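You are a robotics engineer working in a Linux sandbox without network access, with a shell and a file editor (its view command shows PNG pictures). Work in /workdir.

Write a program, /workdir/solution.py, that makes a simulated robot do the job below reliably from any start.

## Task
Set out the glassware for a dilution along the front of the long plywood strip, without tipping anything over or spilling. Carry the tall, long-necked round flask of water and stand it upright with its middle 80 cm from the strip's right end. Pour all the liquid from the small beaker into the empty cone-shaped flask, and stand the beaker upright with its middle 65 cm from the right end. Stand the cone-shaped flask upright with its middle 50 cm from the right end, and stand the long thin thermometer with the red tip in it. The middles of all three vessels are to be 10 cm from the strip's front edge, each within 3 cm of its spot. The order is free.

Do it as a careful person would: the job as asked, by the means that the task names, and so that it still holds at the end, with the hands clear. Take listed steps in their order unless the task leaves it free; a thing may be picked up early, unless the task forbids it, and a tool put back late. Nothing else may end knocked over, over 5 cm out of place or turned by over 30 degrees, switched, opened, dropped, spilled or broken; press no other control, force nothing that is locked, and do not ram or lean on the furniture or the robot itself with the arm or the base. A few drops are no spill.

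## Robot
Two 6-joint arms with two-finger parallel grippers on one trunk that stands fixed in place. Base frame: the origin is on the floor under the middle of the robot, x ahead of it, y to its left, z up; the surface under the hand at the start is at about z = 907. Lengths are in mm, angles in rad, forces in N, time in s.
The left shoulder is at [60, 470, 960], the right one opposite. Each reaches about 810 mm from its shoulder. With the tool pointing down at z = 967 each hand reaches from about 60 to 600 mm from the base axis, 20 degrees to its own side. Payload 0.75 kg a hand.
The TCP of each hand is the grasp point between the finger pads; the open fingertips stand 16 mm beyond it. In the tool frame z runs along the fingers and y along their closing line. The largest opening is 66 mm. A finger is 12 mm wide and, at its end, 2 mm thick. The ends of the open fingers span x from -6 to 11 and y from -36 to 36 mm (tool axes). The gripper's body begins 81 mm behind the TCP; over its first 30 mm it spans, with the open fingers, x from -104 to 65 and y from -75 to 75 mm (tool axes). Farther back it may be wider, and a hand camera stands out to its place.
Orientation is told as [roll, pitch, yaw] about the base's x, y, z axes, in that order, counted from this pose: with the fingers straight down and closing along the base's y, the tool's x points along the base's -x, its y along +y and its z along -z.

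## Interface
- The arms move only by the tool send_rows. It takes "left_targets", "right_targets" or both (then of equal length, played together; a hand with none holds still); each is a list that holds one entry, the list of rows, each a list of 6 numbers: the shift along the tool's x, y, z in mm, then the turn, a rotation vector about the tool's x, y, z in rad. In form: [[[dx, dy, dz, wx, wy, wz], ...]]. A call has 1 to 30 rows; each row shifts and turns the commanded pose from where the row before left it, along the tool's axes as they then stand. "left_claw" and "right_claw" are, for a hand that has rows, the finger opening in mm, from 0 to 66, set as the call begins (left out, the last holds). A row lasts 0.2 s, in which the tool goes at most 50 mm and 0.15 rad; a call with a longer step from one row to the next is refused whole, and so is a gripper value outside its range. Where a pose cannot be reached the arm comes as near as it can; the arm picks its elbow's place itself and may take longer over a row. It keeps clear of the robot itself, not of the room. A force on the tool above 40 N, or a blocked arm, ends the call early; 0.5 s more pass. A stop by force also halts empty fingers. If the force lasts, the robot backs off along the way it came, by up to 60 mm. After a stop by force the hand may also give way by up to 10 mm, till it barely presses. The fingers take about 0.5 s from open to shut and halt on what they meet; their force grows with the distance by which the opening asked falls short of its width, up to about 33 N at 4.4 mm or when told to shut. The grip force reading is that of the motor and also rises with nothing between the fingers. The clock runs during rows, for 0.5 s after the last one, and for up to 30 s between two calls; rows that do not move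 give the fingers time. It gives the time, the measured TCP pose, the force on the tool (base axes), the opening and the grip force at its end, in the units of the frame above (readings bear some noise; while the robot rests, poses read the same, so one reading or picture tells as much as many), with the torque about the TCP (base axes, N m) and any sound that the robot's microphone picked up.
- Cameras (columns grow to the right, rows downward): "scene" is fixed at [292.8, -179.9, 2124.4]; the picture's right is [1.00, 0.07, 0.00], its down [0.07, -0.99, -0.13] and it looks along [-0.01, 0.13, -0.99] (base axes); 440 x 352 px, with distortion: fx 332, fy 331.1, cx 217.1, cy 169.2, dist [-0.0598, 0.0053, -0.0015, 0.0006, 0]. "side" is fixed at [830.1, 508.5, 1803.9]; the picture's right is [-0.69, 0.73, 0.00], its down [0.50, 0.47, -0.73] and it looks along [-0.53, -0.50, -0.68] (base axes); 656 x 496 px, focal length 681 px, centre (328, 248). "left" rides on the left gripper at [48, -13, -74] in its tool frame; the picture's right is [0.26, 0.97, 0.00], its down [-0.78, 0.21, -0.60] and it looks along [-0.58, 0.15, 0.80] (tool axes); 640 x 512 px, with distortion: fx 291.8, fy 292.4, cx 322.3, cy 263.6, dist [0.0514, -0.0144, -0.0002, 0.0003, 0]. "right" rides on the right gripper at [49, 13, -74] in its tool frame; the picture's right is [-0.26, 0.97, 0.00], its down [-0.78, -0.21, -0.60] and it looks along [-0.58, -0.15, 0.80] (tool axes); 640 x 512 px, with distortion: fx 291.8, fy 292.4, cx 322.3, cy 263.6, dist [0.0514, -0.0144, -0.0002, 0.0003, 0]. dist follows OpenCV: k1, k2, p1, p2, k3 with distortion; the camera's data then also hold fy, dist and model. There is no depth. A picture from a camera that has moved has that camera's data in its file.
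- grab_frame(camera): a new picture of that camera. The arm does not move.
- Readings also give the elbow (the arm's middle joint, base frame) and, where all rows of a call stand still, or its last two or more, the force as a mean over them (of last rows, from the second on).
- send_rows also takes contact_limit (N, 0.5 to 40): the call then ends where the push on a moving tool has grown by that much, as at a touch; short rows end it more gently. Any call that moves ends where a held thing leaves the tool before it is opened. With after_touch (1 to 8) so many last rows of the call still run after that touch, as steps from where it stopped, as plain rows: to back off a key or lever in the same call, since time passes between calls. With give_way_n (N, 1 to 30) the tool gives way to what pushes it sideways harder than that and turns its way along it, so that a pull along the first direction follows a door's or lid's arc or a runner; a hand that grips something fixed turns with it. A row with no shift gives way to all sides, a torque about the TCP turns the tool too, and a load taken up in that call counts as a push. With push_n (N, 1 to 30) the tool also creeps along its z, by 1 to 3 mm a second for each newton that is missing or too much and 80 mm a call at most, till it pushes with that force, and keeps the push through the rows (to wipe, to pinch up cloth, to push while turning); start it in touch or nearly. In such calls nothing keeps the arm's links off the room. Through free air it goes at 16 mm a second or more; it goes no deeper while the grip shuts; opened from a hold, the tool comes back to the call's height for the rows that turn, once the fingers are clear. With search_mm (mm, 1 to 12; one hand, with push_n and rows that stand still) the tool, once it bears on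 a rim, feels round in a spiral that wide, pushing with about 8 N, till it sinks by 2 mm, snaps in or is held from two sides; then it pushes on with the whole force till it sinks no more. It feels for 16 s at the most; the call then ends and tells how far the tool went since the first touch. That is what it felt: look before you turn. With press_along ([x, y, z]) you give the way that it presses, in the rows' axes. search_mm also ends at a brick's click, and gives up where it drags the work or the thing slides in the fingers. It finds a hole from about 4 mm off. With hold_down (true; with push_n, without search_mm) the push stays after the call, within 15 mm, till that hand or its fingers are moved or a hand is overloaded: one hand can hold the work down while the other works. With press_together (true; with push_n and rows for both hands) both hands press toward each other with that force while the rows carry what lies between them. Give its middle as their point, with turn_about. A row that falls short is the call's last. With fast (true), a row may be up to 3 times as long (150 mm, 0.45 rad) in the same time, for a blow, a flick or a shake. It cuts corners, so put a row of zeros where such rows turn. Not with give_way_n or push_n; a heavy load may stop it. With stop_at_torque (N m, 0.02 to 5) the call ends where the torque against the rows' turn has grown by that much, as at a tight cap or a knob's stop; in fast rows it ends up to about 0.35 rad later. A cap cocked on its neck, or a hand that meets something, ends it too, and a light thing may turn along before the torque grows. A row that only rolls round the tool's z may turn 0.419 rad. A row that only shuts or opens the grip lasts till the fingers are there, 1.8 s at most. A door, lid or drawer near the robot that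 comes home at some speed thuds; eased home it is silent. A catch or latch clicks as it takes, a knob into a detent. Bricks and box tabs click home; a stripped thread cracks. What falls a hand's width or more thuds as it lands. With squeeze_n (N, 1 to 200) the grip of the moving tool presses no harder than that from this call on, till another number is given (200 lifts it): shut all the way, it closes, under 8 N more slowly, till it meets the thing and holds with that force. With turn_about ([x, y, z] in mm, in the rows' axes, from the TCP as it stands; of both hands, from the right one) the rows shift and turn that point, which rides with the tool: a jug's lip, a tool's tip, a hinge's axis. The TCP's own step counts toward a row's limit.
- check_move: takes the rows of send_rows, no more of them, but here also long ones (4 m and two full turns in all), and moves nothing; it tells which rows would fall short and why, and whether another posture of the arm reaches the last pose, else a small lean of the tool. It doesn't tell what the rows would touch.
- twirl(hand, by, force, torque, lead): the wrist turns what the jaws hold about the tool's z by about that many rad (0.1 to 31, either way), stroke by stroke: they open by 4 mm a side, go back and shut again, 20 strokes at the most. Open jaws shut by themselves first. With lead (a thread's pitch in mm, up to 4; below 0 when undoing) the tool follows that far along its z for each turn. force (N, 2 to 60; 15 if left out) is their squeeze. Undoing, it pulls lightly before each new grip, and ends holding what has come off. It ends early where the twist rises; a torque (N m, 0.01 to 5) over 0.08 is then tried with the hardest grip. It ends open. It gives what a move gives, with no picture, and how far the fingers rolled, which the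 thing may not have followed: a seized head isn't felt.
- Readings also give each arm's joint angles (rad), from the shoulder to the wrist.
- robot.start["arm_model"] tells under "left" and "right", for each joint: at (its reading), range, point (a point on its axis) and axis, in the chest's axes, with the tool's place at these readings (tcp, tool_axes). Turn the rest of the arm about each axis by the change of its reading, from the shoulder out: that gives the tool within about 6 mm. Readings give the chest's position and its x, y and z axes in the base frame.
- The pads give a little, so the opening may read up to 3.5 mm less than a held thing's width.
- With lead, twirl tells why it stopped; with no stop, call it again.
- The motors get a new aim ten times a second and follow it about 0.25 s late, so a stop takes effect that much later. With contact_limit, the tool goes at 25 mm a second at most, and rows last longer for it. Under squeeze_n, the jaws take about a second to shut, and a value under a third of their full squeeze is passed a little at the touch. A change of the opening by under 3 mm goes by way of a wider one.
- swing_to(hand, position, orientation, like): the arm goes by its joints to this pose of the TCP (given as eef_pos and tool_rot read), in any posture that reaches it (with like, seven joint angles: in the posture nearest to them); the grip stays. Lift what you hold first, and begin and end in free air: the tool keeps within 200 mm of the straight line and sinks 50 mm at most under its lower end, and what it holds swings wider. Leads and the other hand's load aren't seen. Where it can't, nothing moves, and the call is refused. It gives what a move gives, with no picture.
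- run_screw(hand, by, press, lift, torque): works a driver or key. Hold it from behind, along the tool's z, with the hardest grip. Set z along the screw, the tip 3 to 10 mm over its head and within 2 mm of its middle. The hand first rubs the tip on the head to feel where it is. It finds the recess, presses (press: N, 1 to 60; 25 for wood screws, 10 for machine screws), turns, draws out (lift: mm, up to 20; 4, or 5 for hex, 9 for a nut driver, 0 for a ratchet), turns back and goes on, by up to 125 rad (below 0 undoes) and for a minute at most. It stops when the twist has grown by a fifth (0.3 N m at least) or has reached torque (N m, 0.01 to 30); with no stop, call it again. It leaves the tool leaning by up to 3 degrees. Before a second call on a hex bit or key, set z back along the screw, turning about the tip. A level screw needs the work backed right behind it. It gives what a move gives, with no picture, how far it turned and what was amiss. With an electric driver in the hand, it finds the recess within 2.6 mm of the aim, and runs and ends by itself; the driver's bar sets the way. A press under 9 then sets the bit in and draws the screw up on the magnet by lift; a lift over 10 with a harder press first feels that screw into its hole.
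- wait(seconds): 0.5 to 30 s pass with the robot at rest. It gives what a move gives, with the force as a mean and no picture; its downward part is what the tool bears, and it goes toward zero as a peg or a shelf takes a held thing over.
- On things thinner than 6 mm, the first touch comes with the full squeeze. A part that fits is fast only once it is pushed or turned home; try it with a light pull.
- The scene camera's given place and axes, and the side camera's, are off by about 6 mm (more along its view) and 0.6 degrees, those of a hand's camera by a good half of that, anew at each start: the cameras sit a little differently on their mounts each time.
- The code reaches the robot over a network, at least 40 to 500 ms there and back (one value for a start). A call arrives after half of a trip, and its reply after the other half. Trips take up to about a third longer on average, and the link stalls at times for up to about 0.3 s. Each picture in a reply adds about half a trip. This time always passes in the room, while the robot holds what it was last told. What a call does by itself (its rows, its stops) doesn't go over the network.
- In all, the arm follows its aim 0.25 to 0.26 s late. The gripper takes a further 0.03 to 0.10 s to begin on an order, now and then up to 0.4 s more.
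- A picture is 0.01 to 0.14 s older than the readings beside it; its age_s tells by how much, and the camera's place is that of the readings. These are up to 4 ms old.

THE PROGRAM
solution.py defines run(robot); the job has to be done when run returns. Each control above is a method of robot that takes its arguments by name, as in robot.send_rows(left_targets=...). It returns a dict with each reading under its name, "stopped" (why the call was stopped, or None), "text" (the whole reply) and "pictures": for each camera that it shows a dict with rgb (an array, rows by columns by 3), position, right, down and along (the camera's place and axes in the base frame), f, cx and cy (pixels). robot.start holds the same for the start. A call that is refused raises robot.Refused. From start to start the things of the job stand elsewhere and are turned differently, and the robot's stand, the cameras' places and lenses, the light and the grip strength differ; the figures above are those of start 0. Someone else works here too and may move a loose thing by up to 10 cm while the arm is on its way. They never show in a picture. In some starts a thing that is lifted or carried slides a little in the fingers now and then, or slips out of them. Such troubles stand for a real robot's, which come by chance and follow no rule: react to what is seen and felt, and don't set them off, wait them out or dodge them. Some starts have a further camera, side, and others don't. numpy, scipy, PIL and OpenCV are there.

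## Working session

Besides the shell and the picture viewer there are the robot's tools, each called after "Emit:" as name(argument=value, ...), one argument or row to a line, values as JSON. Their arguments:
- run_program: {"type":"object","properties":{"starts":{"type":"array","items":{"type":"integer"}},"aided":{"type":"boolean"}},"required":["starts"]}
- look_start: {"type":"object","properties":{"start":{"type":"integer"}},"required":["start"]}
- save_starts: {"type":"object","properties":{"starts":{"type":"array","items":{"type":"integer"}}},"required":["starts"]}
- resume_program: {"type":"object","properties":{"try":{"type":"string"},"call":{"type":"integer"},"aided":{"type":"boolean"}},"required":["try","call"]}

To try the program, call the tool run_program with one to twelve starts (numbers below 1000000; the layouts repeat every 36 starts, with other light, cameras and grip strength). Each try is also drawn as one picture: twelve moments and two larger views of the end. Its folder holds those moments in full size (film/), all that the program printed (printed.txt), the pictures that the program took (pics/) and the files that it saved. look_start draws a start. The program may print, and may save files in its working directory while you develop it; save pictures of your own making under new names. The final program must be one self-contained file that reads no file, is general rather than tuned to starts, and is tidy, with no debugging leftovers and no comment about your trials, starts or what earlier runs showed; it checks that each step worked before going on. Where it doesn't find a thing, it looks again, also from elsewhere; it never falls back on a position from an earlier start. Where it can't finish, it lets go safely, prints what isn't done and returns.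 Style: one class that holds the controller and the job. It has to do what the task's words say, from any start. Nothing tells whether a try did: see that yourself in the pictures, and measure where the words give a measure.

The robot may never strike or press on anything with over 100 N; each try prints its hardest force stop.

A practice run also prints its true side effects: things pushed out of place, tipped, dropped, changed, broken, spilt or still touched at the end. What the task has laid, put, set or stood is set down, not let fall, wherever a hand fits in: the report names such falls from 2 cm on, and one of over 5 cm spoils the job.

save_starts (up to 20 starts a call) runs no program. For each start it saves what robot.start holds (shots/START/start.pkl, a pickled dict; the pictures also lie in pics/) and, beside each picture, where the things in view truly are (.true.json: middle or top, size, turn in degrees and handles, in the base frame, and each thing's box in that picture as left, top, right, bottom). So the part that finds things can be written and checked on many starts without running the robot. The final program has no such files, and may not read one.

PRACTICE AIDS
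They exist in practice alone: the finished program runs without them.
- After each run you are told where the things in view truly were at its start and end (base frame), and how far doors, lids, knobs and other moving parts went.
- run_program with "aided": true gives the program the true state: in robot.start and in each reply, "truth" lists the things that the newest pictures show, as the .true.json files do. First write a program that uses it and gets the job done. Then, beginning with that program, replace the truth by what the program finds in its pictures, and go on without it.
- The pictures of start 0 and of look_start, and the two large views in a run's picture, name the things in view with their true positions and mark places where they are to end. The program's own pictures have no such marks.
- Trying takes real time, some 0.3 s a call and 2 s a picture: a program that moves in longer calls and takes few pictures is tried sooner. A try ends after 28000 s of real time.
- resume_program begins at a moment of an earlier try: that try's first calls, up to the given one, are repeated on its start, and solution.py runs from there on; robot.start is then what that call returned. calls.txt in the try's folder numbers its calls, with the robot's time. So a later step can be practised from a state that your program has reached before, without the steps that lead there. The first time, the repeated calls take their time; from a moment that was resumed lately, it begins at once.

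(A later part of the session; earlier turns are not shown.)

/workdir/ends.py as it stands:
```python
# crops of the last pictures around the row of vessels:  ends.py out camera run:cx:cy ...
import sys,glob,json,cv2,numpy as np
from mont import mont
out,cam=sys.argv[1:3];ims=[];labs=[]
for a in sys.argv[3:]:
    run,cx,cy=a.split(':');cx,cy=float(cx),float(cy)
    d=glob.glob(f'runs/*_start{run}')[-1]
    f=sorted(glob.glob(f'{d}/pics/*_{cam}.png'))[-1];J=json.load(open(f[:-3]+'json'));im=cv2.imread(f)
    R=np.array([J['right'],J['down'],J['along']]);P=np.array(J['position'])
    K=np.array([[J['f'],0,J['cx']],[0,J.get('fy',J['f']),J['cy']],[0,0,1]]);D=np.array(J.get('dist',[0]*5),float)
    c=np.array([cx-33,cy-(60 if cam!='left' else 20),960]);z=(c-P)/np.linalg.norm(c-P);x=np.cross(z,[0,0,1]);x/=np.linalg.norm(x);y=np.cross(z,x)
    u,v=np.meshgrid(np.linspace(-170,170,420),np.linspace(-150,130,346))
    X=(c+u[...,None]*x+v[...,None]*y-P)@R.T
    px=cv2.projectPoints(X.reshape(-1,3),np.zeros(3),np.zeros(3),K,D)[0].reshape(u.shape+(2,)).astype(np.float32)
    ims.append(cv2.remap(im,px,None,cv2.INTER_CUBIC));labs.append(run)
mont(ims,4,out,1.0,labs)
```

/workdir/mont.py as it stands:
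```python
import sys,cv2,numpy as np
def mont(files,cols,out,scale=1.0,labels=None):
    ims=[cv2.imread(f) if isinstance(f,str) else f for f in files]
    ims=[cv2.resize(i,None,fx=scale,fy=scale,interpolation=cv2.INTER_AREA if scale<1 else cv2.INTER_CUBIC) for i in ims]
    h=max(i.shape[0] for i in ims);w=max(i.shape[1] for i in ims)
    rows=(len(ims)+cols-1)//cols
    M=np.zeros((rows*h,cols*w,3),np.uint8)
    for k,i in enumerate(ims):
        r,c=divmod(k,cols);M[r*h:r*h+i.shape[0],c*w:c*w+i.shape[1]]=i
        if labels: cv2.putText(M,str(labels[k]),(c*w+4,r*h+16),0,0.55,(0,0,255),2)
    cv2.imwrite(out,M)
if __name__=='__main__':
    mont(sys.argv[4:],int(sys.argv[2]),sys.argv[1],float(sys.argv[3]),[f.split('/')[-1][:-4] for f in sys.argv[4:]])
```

Emit:
run_program(
  starts=[54004,54009,54012,54020,57604,57609,57612,57626,57623,57601,57617,57629],
  aided=false,
)

```text
start 54004: the program ran to its end; ended at 365 s after 262 calls; force stops 0; side effects: none; picture: runs/027_start54004/film.png
truly, at the start (base frame, mm): small beaker middle [394.0, -48.0, 944.0], turned 161.0 degrees; conical flask middle [325.0, -194.0, 979.0], turned 63.0 degrees; plywood front strip top [371.0, 15.0, 907.0], turned -90.0 degrees; measuring flask middle [326.0, 232.0, 1012.0], turned 35.0 degrees; lab thermometer middle [389.0, -419.0, 912.0], turned 105.0 degrees; white data connector middle [514.0, -518.0, 910.0], turned -85.0 degrees; paper label middle [651.0, 405.0, 921.0], turned -90.0 degrees
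truly, at the end (base frame, mm): small beaker middle [341.0, 27.0, 944.0], turned 145.0 degrees; conical flask middle [341.0, -122.0, 979.0], turned 65.0 degrees; plywood front strip top [371.0, 15.0, 907.0], turned -90.0 degrees; measuring flask middle [337.0, 177.0, 1012.0], turned 28.0 degrees; lab thermometer middle [337.0, -112.0, 1061.0], turned 103.0 degrees; white data connector middle [514.0, -518.0, 910.0], turned -85.0 degrees; paper label middle [651.0, 405.0, 921.0], turned -90.0 degrees
truly, parts that move: stir knob turns from 0 (shut) to 270 (open) degrees: 0 at the start, 0 to 0 on the way, 0 at the end; heat knob turns from 0 (shut) to 270 (open) degrees: 0 at the start, 0 to 0 on the way, 0 at the end; hotplate power switch turns from -12 (shut) to 12 (open) degrees: 12 at the start, 12 to 12 on the way, 12 at the end; clamp jaw turns from -3 (shut) to 25 (open) degrees: -0.8 at the start, -0.8 to -0.8 on the way, -0.8 at the end
The glassware is set out.

start 54009: the program ran to its end; ended at 392 s after 292 calls; force stops 0; side effects: none; picture: runs/027_start54009/film.png
truly, at the start (base frame, mm): small beaker middle [494.0, 17.0, 944.0], turned 62.0 degrees; conical flask middle [354.0, -82.0, 979.0], turned -18.0 degrees; plywood front strip top [371.0, 65.0, 907.0], turned -90.0 degrees; measuring flask middle [312.0, 276.0, 1012.0], turned 175.0 degrees; lab thermometer middle [390.0, -349.0, 912.0], turned -87.0 degrees; white data connector middle [514.0, -468.0, 910.0], turned -85.0 degrees; paper label middle [651.0, 455.0, 921.0], turned -90.0 degrees
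truly, at the end (base frame, mm): small beaker middle [341.0, 75.0, 944.0], turned 101.0 degrees; conical flask middle [339.0, -74.0, 979.0], turned -11.0 degrees; plywood front strip top [371.0, 65.0, 907.0], turned -90.0 degrees; measuring flask middle [339.0, 227.0, 1012.0], turned 177.0 degrees; lab thermometer middle [330.0, -68.0, 1060.0], turned 167.0 degrees; white data connector middle [514.0, -468.0, 910.0], turned -85.0 degrees; paper label middle [651.0, 455.0, 921.0], turned -90.0 degrees
truly, parts that move: stir knob turns from 0 (shut) to 270 (open) degrees: 0 at the start, 0 to 0 on the way, 0 at the end; heat knob turns from 0 (shut) to 270 (open) degrees: 0 at the start, 0 to 0 on the way, 0 at the end; hotplate power switch turns from -12 (shut) to 12 (open) degrees: 12 at the start, 12 to 12 on the way, 12 at the end; clamp jaw turns from -3 (shut) to 25 (open) degrees: -0.8 at the start, -0.8 to -0.8 on the way, -0.8 at the end
Setback: not where it was: thermometer
The glassware is set out.

start 54012: the program ran to its end; ended at 319 s after 229 calls; force stops 0; side effects: none; picture: runs/027_start54012/film.png
truly, at the start (base frame, mm): small beaker middle [383.0, 80.0, 944.0], turned -92.0 degrees; conical flask middle [408.0, -80.0, 979.0], turned -73.0 degrees; plywood front strip top [421.0, 15.0, 907.0], turned -90.0 degrees; measuring flask middle [482.0, 334.0, 1012.0], turned -120.0 degrees; lab thermometer middle [357.0, -358.0, 912.0], turned 80.0 degrees; white data connector middle [564.0, -518.0, 910.0], turned -85.0 degrees
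truly, at the end (base frame, mm): small beaker middle [390.0, 30.0, 944.0], turned -106.0 degrees; conical flask middle [388.0, -124.0, 979.0], turned -74.0 degrees; plywood front strip top [421.0, 15.0, 907.0], turned -90.0 degrees; measuring flask middle [389.0, 177.0, 1012.0], turned -150.0 degrees; lab thermometer middle [381.0, -132.0, 1061.0], turned -129.0 degrees; white data connector middle [564.0, -518.0, 910.0], turned -85.0 degrees
truly, parts that move: hotplate power switch turns from -12 (shut) to 12 (open) degrees: 12 at the start, 12 to 12 on the way, 12 at the end; heat knob turns from 0 (shut) to 270 (open) degrees: 0 at the start, 0 to 0 on the way, 0 at the end; stir knob turns from 0 (shut) to 270 (open) degrees: 0 at the start, 0 to 0 on the way, 0 at the end; clamp jaw turns from -3 (shut) to 25 (open) degrees: -0.8 at the start, -0.8 to -0.8 on the way, -0.8 at the end
The glassware is set out.

start 54020: the program ran to its end; ended at 309 s after 226 calls; force stops 0; side effects: none; picture: runs/027_start54020/film.png
truly, at the start (base frame, mm): small beaker middle [369.0, 64.0, 944.0], turned 66.0 degrees; conical flask middle [360.0, -165.0, 979.0], turned -141.0 degrees; plywood front strip top [371.0, 65.0, 907.0], turned -90.0 degrees; measuring flask middle [306.0, 353.0, 1012.0], turned -163.0 degrees; lab thermometer middle [358.0, -362.0, 912.0], turned 143.0 degrees; white data connector middle [514.0, -468.0, 910.0], turned -85.0 degrees; paper label middle [651.0, 455.0, 921.0], turned -90.0 degrees
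truly, at the end (base frame, mm): small beaker middle [339.0, 77.0, 944.0], turned 62.0 degrees; conical flask middle [339.0, -76.0, 979.0], turned -127.0 degrees; plywood front strip top [371.0, 65.0, 907.0], turned -90.0 degrees; measuring flask middle [338.0, 226.0, 1012.0], turned -177.0 degrees; lab thermometer middle [348.0, -71.0, 1060.0], turned 35.0 degrees; white data connector middle [514.0, -468.0, 910.0], turned -85.0 degrees; paper label middle [651.0, 455.0, 921.0], turned -90.0 degrees
truly, parts that move: stir knob turns from 0 (shut) to 270 (open) degrees: 0 at the start, 0 to 0 on the way, 0 at the end; heat knob turns from 0 (shut) to 270 (open) degrees: 0 at the start, 0 to 0 on the way, 0 at the end; hotplate power switch turns from -12 (shut) to 12 (open) degrees: 12 at the start, 12 to 12 on the way, 12 at the end; clamp jaw turns from -3 (shut) to 25 (open) degrees: -0.8 at the start, -0.8 to -0.8 on the way, -0.8 at the end
The glassware is set out.

start 57604: the program ran to its end; ended at 372 s after 292 calls; force stops 0; side effects: none; picture: runs/027_start57604/film.png
truly, at the start (base frame, mm): small beaker middle [394.0, -48.0, 944.0], turned 161.0 degrees; conical flask middle [325.0, -194.0, 979.0], turned 63.0 degrees; plywood front strip top [371.0, 15.0, 907.0], turned -90.0 degrees; measuring flask middle [326.0, 232.0, 1012.0], turned 35.0 degrees; lab thermometer middle [389.0, -419.0, 912.0], turned 105.0 degrees; white data connector middle [514.0, -518.0, 910.0], turned -85.0 degrees; paper label middle [651.0, 405.0, 921.0], turned -90.0 degrees
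truly, at the end (base frame, mm): small beaker middle [341.0, 26.0, 944.0], turned 145.0 degrees; conical flask middle [339.0, -122.0, 979.0], turned 65.0 degrees; plywood front strip top [371.0, 15.0, 907.0], turned -90.0 degrees; measuring flask middle [336.0, 176.0, 1012.0], turned 28.0 degrees; lab thermometer middle [340.0, -133.0, 1061.0], turned -72.0 degrees; white data connector middle [514.0, -518.0, 910.0], turned -85.0 degrees; paper label middle [651.0, 405.0, 921.0], turned -90.0 degrees
truly, parts that move: stir knob turns from 0 (shut) to 270 (open) degrees: 0 at the start, 0 to 0 on the way, 0 at the end; heat knob turns from 0 (shut) to 270 (open) degrees: 0 at the start, 0 to 0 on the way, 0 at the end; hotplate power switch turns from -12 (shut) to 12 (open) degrees: 12 at the start, 12 to 12 on the way, 12 at the end
Setback: not where it was: thermometer
The glassware is set out.

start 57609: the program ran to its end; ended at 496 s after 289 calls; force stops 0; side effects: none; picture: runs/027_start57609/film.png
truly, at the start (base frame, mm): small beaker middle [494.0, 17.0, 944.0], turned 62.0 degrees; conical flask middle [354.0, -82.0, 979.0], turned -18.0 degrees; plywood front strip top [371.0, 65.0, 907.0], turned -90.0 degrees; measuring flask middle [312.0, 276.0, 1012.0], turned 175.0 degrees; lab thermometer middle [390.0, -349.0, 912.0], turned -87.0 degrees; white data connector middle [514.0, -468.0, 910.0], turned -85.0 degrees; paper label middle [651.0, 455.0, 921.0], turned -90.0 degrees
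truly, at the end (base frame, mm): small beaker middle [338.0, 76.0, 944.0], turned 107.0 degrees; conical flask middle [341.0, -71.0, 979.0], turned -11.0 degrees; plywood front strip top [371.0, 65.0, 907.0], turned -90.0 degrees; measuring flask middle [335.0, 229.0, 1012.0], turned -180.0 degrees; lab thermometer middle [332.0, -64.0, 1061.0], turned 153.0 degrees; white data connector middle [514.0, -468.0, 910.0], turned -85.0 degrees; paper label middle [651.0, 455.0, 921.0], turned -90.0 degrees
truly, parts that move: stir knob turns from 0 (shut) to 270 (open) degrees: 0 at the start, 0 to 0 on the way, 0 at the end; heat knob turns from 0 (shut) to 270 (open) degrees: 0 at the start, 0 to 0 on the way, 0 at the end; hotplate power switch turns from -12 (shut) to 12 (open) degrees: 12 at the start, 12 to 12 on the way, 12 at the end
Setback: the round flask has slid in the fingers
Setback: not where it was: thermometer
The glassware is set out.

start 57612: the program ran to its end; ended at 338 s after 225 calls; force stops 0; side effects: none; picture: runs/027_start57612/film.png
truly, at the start (base frame, mm): small beaker middle [383.0, 80.0, 944.0], turned -92.0 degrees; conical flask middle [408.0, -80.0, 979.0], turned -73.0 degrees; plywood front strip top [421.0, 15.0, 907.0], turned -90.0 degrees; measuring flask middle [482.0, 334.0, 1012.0], turned -120.0 degrees; lab thermometer middle [357.0, -358.0, 912.0], turned 80.0 degrees; white data connector middle [564.0, -518.0, 910.0], turned -85.0 degrees
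truly, at the end (base frame, mm): small beaker middle [390.0, 26.0, 944.0], turned -142.0 degrees; conical flask middle [390.0, -121.0, 979.0], turned -73.0 degrees; plywood front strip top [421.0, 15.0, 907.0], turned -90.0 degrees; measuring flask middle [389.0, 179.0, 1012.0], turned -150.0 degrees; lab thermometer middle [396.0, -130.0, 1060.0], turned -56.0 degrees; white data connector middle [564.0, -518.0, 910.0], turned -85.0 degrees
truly, parts that move: hotplate power switch turns from -12 (shut) to 12 (open) degrees: 12 at the start, 12 to 12 on the way, 12 at the end; heat knob turns from 0 (shut) to 270 (open) degrees: 0 at the start, 0 to 0 on the way, 0 at the end; stir knob turns from 0 (shut) to 270 (open) degrees: 0 at the start, 0 to 0 on the way, 0 at the end
The glassware is set out.

start 57626: the program ran to its end; ended at 322 s after 233 calls; force stops 0; side effects: none; picture: runs/027_start57626/film.png
truly, at the start (base frame, mm): small beaker middle [400.0, 0.0, 944.0], turned 90.0 degrees; conical flask middle [391.0, -201.0, 979.0], turned 139.0 degrees; plywood front strip top [371.0, 65.0, 907.0], turned -90.0 degrees; measuring flask middle [433.0, 220.0, 1012.0], turned -73.0 degrees; lab thermometer middle [453.0, -314.0, 912.0], turned -177.0 degrees; white data connector middle [514.0, -468.0, 910.0], turned -85.0 degrees; paper label middle [651.0, 455.0, 921.0], turned -90.0 degrees
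truly, at the end (base frame, mm): small beaker middle [339.0, 76.0, 944.0], turned 92.0 degrees; conical flask middle [338.0, -76.0, 979.0], turned 159.0 degrees; plywood front strip top [371.0, 65.0, 907.0], turned -90.0 degrees; measuring flask middle [337.0, 229.0, 1012.0], turned -76.0 degrees; lab thermometer middle [333.0, -66.0, 1060.0], turned 110.0 degrees; white data connector middle [514.0, -468.0, 910.0], turned -85.0 degrees; paper label middle [651.0, 455.0, 921.0], turned -90.0 degrees
truly, parts that move: stir knob turns from 0 (shut) to 270 (open) degrees: 0 at the start, 0 to 0 on the way, 0 at the end; heat knob turns from 0 (shut) to 270 (open) degrees: 0 at the start, 0 to 0 on the way, 0 at the end; hotplate power switch turns from -12 (shut) to 12 (open) degrees: 12 at the start, 12 to 12 on the way, 12 at the end; clamp jaw turns from -3 (shut) to 25 (open) degrees: -0.8 at the start, -0.8 to -0.8 on the way, -0.8 at the end
The glassware is set out.

start 57623: the program ran to its end; ended at 309 s after 223 calls; force stops 0; side effects: none; picture: runs/027_start57623/film.png
truly, at the start (base frame, mm): small beaker middle [314.0, 66.0, 944.0], turned 101.0 degrees; conical flask middle [462.0, -54.0, 979.0], turned 49.0 degrees; plywood front strip top [371.0, 65.0, 907.0], turned -90.0 degrees; measuring flask middle [365.0, 264.0, 1012.0], turned -102.0 degrees; lab thermometer middle [373.0, -294.0, 912.0], turned -144.0 degrees; white data connector middle [514.0, -468.0, 910.0], turned -85.0 degrees; paper label middle [651.0, 455.0, 921.0], turned -90.0 degrees
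truly, at the end (base frame, mm): small beaker middle [340.0, 75.0, 944.0], turned 79.0 degrees; conical flask middle [339.0, -76.0, 979.0], turned 52.0 degrees; plywood front strip top [371.0, 65.0, 907.0], turned -90.0 degrees; measuring flask middle [339.0, 227.0, 1012.0], turned -107.0 degrees; lab thermometer middle [328.0, -74.0, 1060.0], turned 175.0 degrees; white data connector middle [514.0, -468.0, 910.0], turned -85.0 degrees; paper label middle [651.0, 455.0, 921.0], turned -90.0 degrees
truly, parts that move: stir knob turns from 0 (shut) to 270 (open) degrees: 0 at the start, 0 to 0 on the way, 0 at the end; heat knob turns from 0 (shut) to 270 (open) degrees: 0 at the start, 0 to 0 on the way, 0 at the end; hotplate power switch turns from -12 (shut) to 12 (open) degrees: 12 at the start, 12 to 12 on the way, 12 at the end
Setback: the round flask has slid in the fingers
The glassware is set out.

start 57601: the program ran to its end; ended at 298 s after 234 calls; force stops 0; side effects: none; picture: runs/027_start57601/film.png
truly, at the start (base frame, mm): small beaker middle [369.0, 8.0, 944.0], turned 66.0 degrees; conical flask middle [507.0, -179.0, 979.0], turned 61.0 degrees; plywood front strip top [421.0, 15.0, 907.0], turned -90.0 degrees; measuring flask middle [357.0, 329.0, 1012.0], turned -115.0 degrees; lab thermometer middle [406.0, -404.0, 912.0], turned -155.0 degrees; white data connector middle [564.0, -518.0, 910.0], turned -85.0 degrees
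truly, at the end (base frame, mm): small beaker middle [390.0, 28.0, 944.0], turned 53.0 degrees; conical flask middle [388.0, -123.0, 979.0], turned 76.0 degrees; plywood front strip top [421.0, 15.0, 907.0], turned -90.0 degrees; measuring flask middle [388.0, 176.0, 1012.0], turned -126.0 degrees; lab thermometer middle [394.0, -114.0, 1060.0], turned 66.0 degrees; white data connector middle [564.0, -518.0, 910.0], turned -85.0 degrees
truly, parts that move: stir knob turns from 0 (shut) to 270 (open) degrees: 0 at the start, 0 to 0 on the way, 0 at the end; heat knob turns from 0 (shut) to 270 (open) degrees: 0 at the start, 0 to 0 on the way, 0 at the end; hotplate power switch turns from -12 (shut) to 12 (open) degrees: 12 at the start, 12 to 12 on the way, 12 at the end
The glassware is set out.

start 57617: the program ran to its end; ended at 296 s after 224 calls; force stops 0; side effects: none; picture: runs/027_start57617/film.png
truly, at the start (base frame, mm): small beaker middle [497.0, 211.0, 944.0], turned -48.0 degrees; conical flask middle [498.0, -83.0, 979.0], turned 85.0 degrees; plywood front strip top [421.0, 115.0, 907.0], turned -90.0 degrees; measuring flask middle [503.0, 325.0, 1012.0], turned -18.0 degrees; lab thermometer middle [448.0, -328.0, 912.0], turned 95.0 degrees; white data connector middle [564.0, -418.0, 910.0], turned -85.0 degrees
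truly, at the end (base frame, mm): small beaker middle [391.0, 127.0, 944.0], turned -153.0 degrees; conical flask middle [389.0, -21.0, 979.0], turned 92.0 degrees; plywood front strip top [421.0, 115.0, 907.0], turned -90.0 degrees; measuring flask middle [392.0, 276.0, 1012.0], turned -34.0 degrees; lab thermometer middle [388.0, -31.0, 1061.0], turned -104.0 degrees; white data connector middle [564.0, -418.0, 910.0], turned -85.0 degrees
truly, parts that move: hotplate power switch turns from -12 (shut) to 12 (open) degrees: 12 at the start, 12 to 12 on the way, 12 at the end; stir knob turns from 0 (shut) to 270 (open) degrees: 0 at the start, 0 to 0 on the way, 0 at the end; heat knob turns from 0 (shut) to 270 (open) degrees: 0 at the start, 0 to 0 on the way, 0 at the end
The glassware is set out.

start 57629: the program ran to its end; ended at 347 s after 230 calls; force stops 0; side effects: none; picture: runs/027_start57629/film.png
truly, at the start (base frame, mm): small beaker middle [306.0, 119.0, 944.0], turned -95.0 degrees; conical flask middle [360.0, -121.0, 979.0], turned 101.0 degrees; plywood front strip top [371.0, 115.0, 907.0], turned -90.0 degrees; measuring flask middle [456.0, 409.0, 1012.0], turned -112.0 degrees; lab thermometer middle [381.0, -316.0, 912.0], turned 51.0 degrees; white data connector middle [514.0, -418.0, 910.0], turned -85.0 degrees; paper label middle [651.0, 505.0, 921.0], turned -90.0 degrees
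truly, at the end (base frame, mm): small beaker middle [340.0, 125.0, 944.0], turned -152.0 degrees; conical flask middle [337.0, -25.0, 979.0], turned 111.0 degrees; plywood front strip top [371.0, 115.0, 907.0], turned -90.0 degrees; measuring flask middle [336.0, 274.0, 1012.0], turned -140.0 degrees; lab thermometer middle [342.0, -35.0, 1061.0], turned -60.0 degrees; white data connector middle [514.0, -418.0, 910.0], turned -85.0 degrees; paper label middle [651.0, 505.0, 921.0], turned -90.0 degrees
truly, parts that move: hotplate power switch turns from -12 (shut) to 12 (open) degrees: 12 at the start, 12 to 12 on the way, 12 at the end; stir knob turns from 0 (shut) to 270 (open) degrees: 0 at the start, 0 to 0 on the way, 0 at the end; heat knob turns from 0 (shut) to 270 (open) degrees: 0 at the start, 0 to 0 on the way, 0 at the end; clamp jaw turns from -3 (shut) to 25 (open) degrees: -0.8 at the start, -0.8 to -0.8 on the way, -0.8 at the end
The glassware is set out.
```

```bash
cd /workdir; diff solution.py keep_v4.py && echo same; A="54004:371:15 54009:371:65 54012:421:15 54020:371:65 57604:371:15 57609:371:65 57612:421:15 57626:371:65 57623:371:65 57601:421:15 57617:421:115 57629:371:115"; python ends.py tmp/e_side.png side $A; python ends.py tmp/e_right.png right $A; ls -la tmp/e_side.png tmp/e_right.png; wc solution.py
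```

```text
same
-rw-r--r-- 1 agent agent 2196941 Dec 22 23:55 tmp/e_right.png
-rw-r--r-- 1 agent agent 2132934 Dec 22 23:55 tmp/e_side.png
 1403  8606 72031 solution.py
```

View /workdir/tmp/e_side.png

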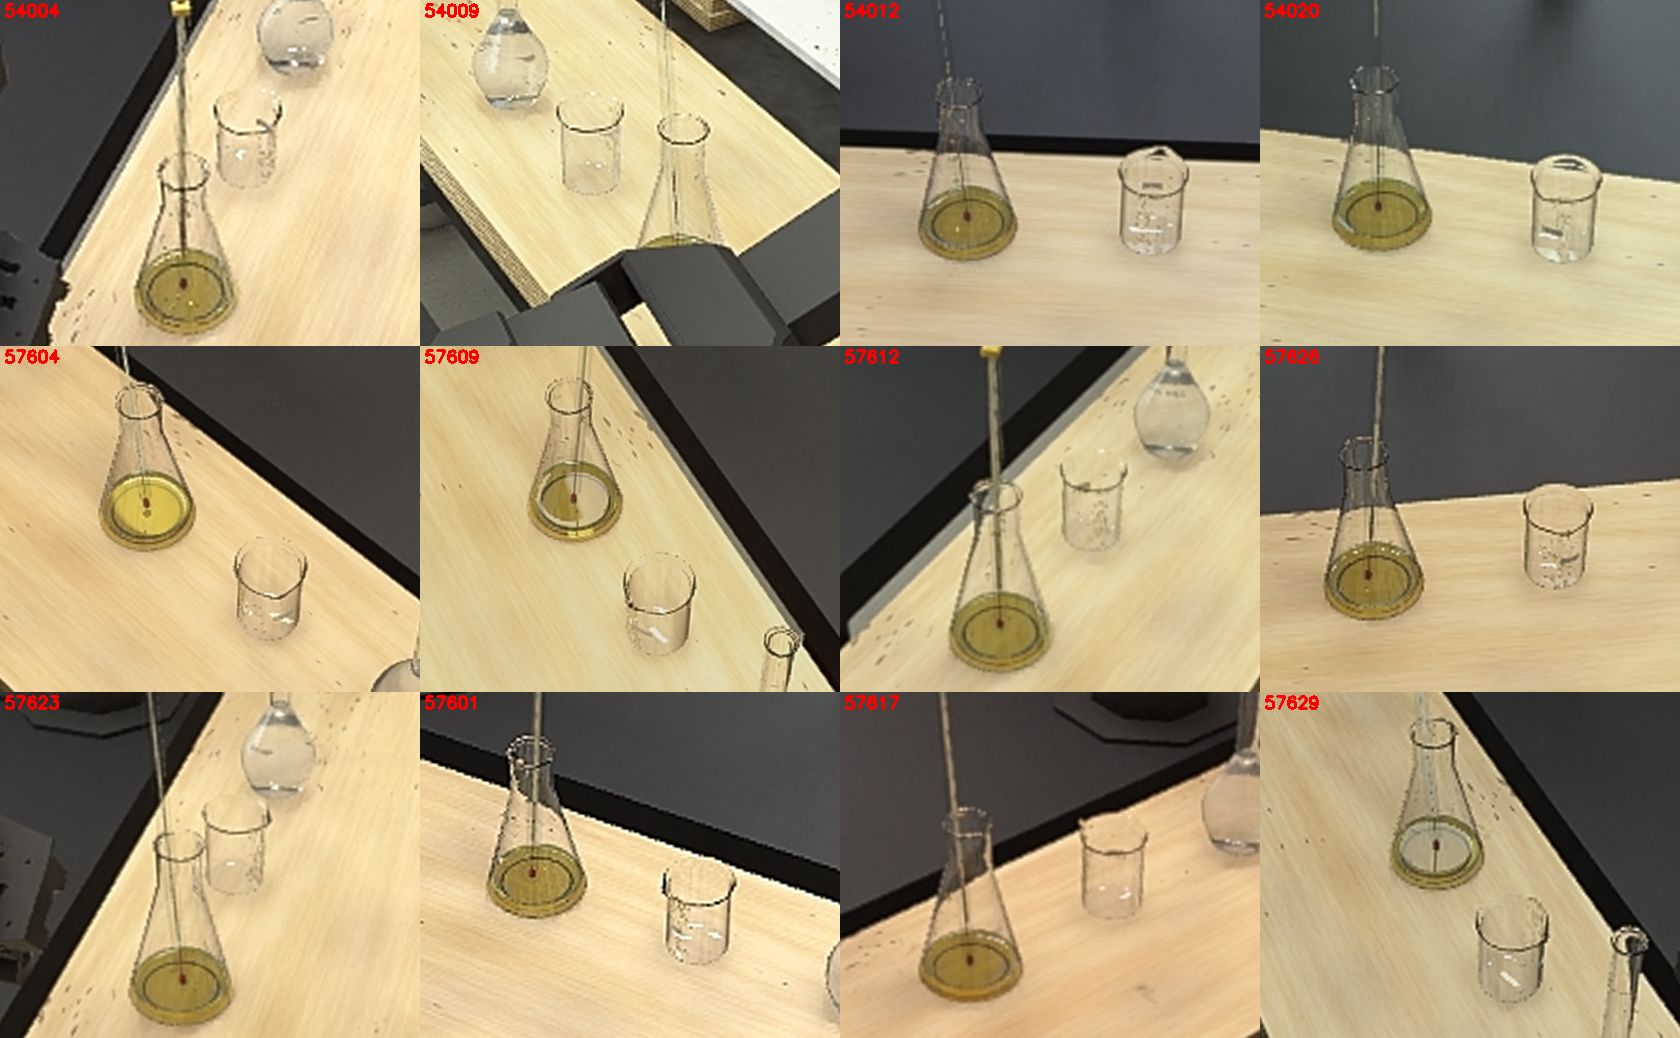

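View /workdir/tmp/e_right.png

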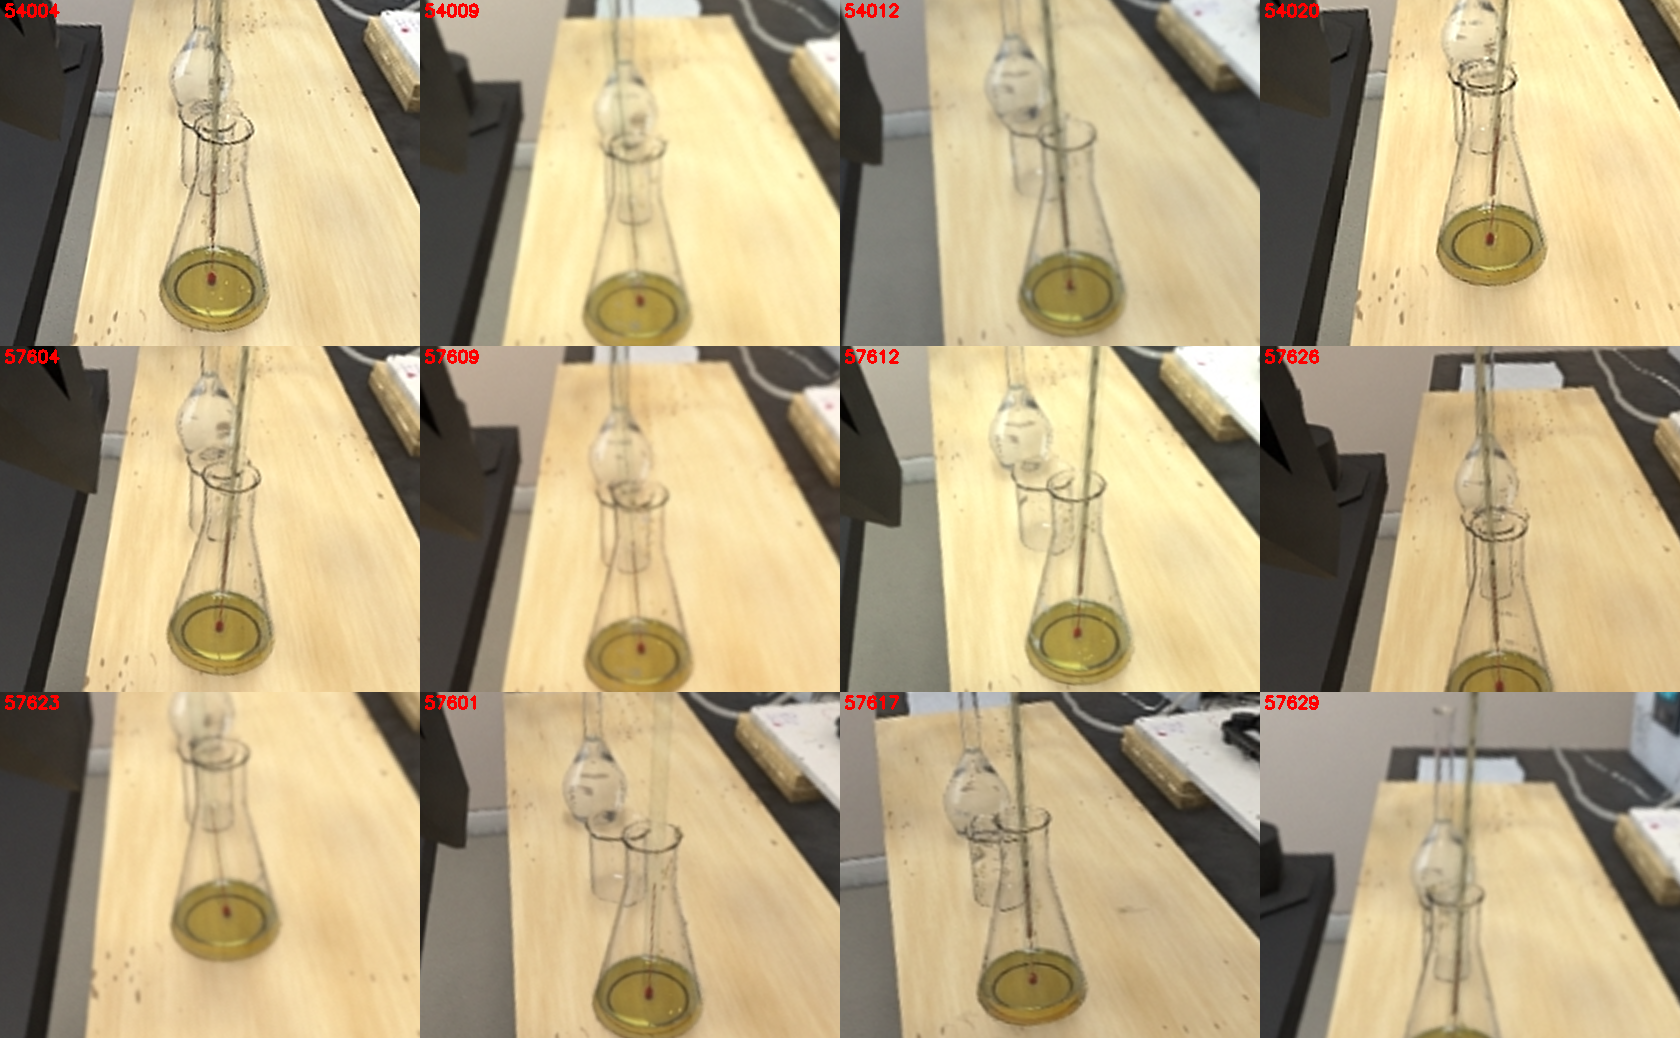

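```bash
cd /workdir; python -c "import ast,sys; t=ast.parse(open('solution.py').read()); print([ (type(n).__name__, getattr(n,'name','')) for n in t.body if isinstance(n,(ast.ClassDef,))]); print([ast.unparse(n) for n in t.body if isinstance(n,(ast.Import,ast.ImportFrom))])"; grep -n -i -E "open\(|truth|imwrite|\.save\(|pickle|json|debug|trial|earlier run|start [0-9]|TODO" solution.py; tail -8 solution.py; for d in runs/027/*/; do echo "$d: $(tail -1 $d/printed.txt)"; done
```

```text
[('ClassDef', 'Setback'), ('ClassDef', 'Job')]
['from itertools import islice, product', 'from types import SimpleNamespace', 'import cv2', 'import numpy as np', 'from scipy.spatial.transform import Rotation']
                self.setbacks.append(str(setback))
                if self.setbacks.count(str(setback)) == PATIENCE:
                    break
        self.give_up()


def run(robot):
    Job(robot).run()
runs/027/*/: tail: cannot open 'runs/027/*//printed.txt' for reading: No such file or directory
```

```bash
cd /workdir; ls runs | tail -14; for f in $(find runs -path '*027*' -name printed.txt | sort | tail -12); do echo "== $f"; cat $f | cut -c1-160 | tail -6; done
```

```text
026_start40034
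026_start41039
027_start54004
027_start54009
027_start54012
027_start54020
027_start57601
027_start57604
027_start57609
027_start57612
027_start57617
027_start57623
027_start57626
027_start57629
== runs/027_start54004/printed.txt
The glassware is set out.
== runs/027_start54009/printed.txt
Setback: not where it was: thermometer
The glassware is set out.
== runs/027_start54012/printed.txt
The glassware is set out.
== runs/027_start54020/printed.txt
The glassware is set out.
== runs/027_start57601/printed.txt
The glassware is set out.
== runs/027_start57604/printed.txt
Setback: not where it was: thermometer
The glassware is set out.
== runs/027_start57609/printed.txt
Setback: the round flask has slid in the fingers
Setback: not where it was: thermometer
The glassware is set out.
== runs/027_start57612/printed.txt
The glassware is set out.
== runs/027_start57617/printed.txt
The glassware is set out.
== runs/027_start57623/printed.txt
Setback: the round flask has slid in the fingers
The glassware is set out.
== runs/027_start57626/printed.txt
The glassware is set out.
== runs/027_start57629/printed.txt
The glassware is set out.
```

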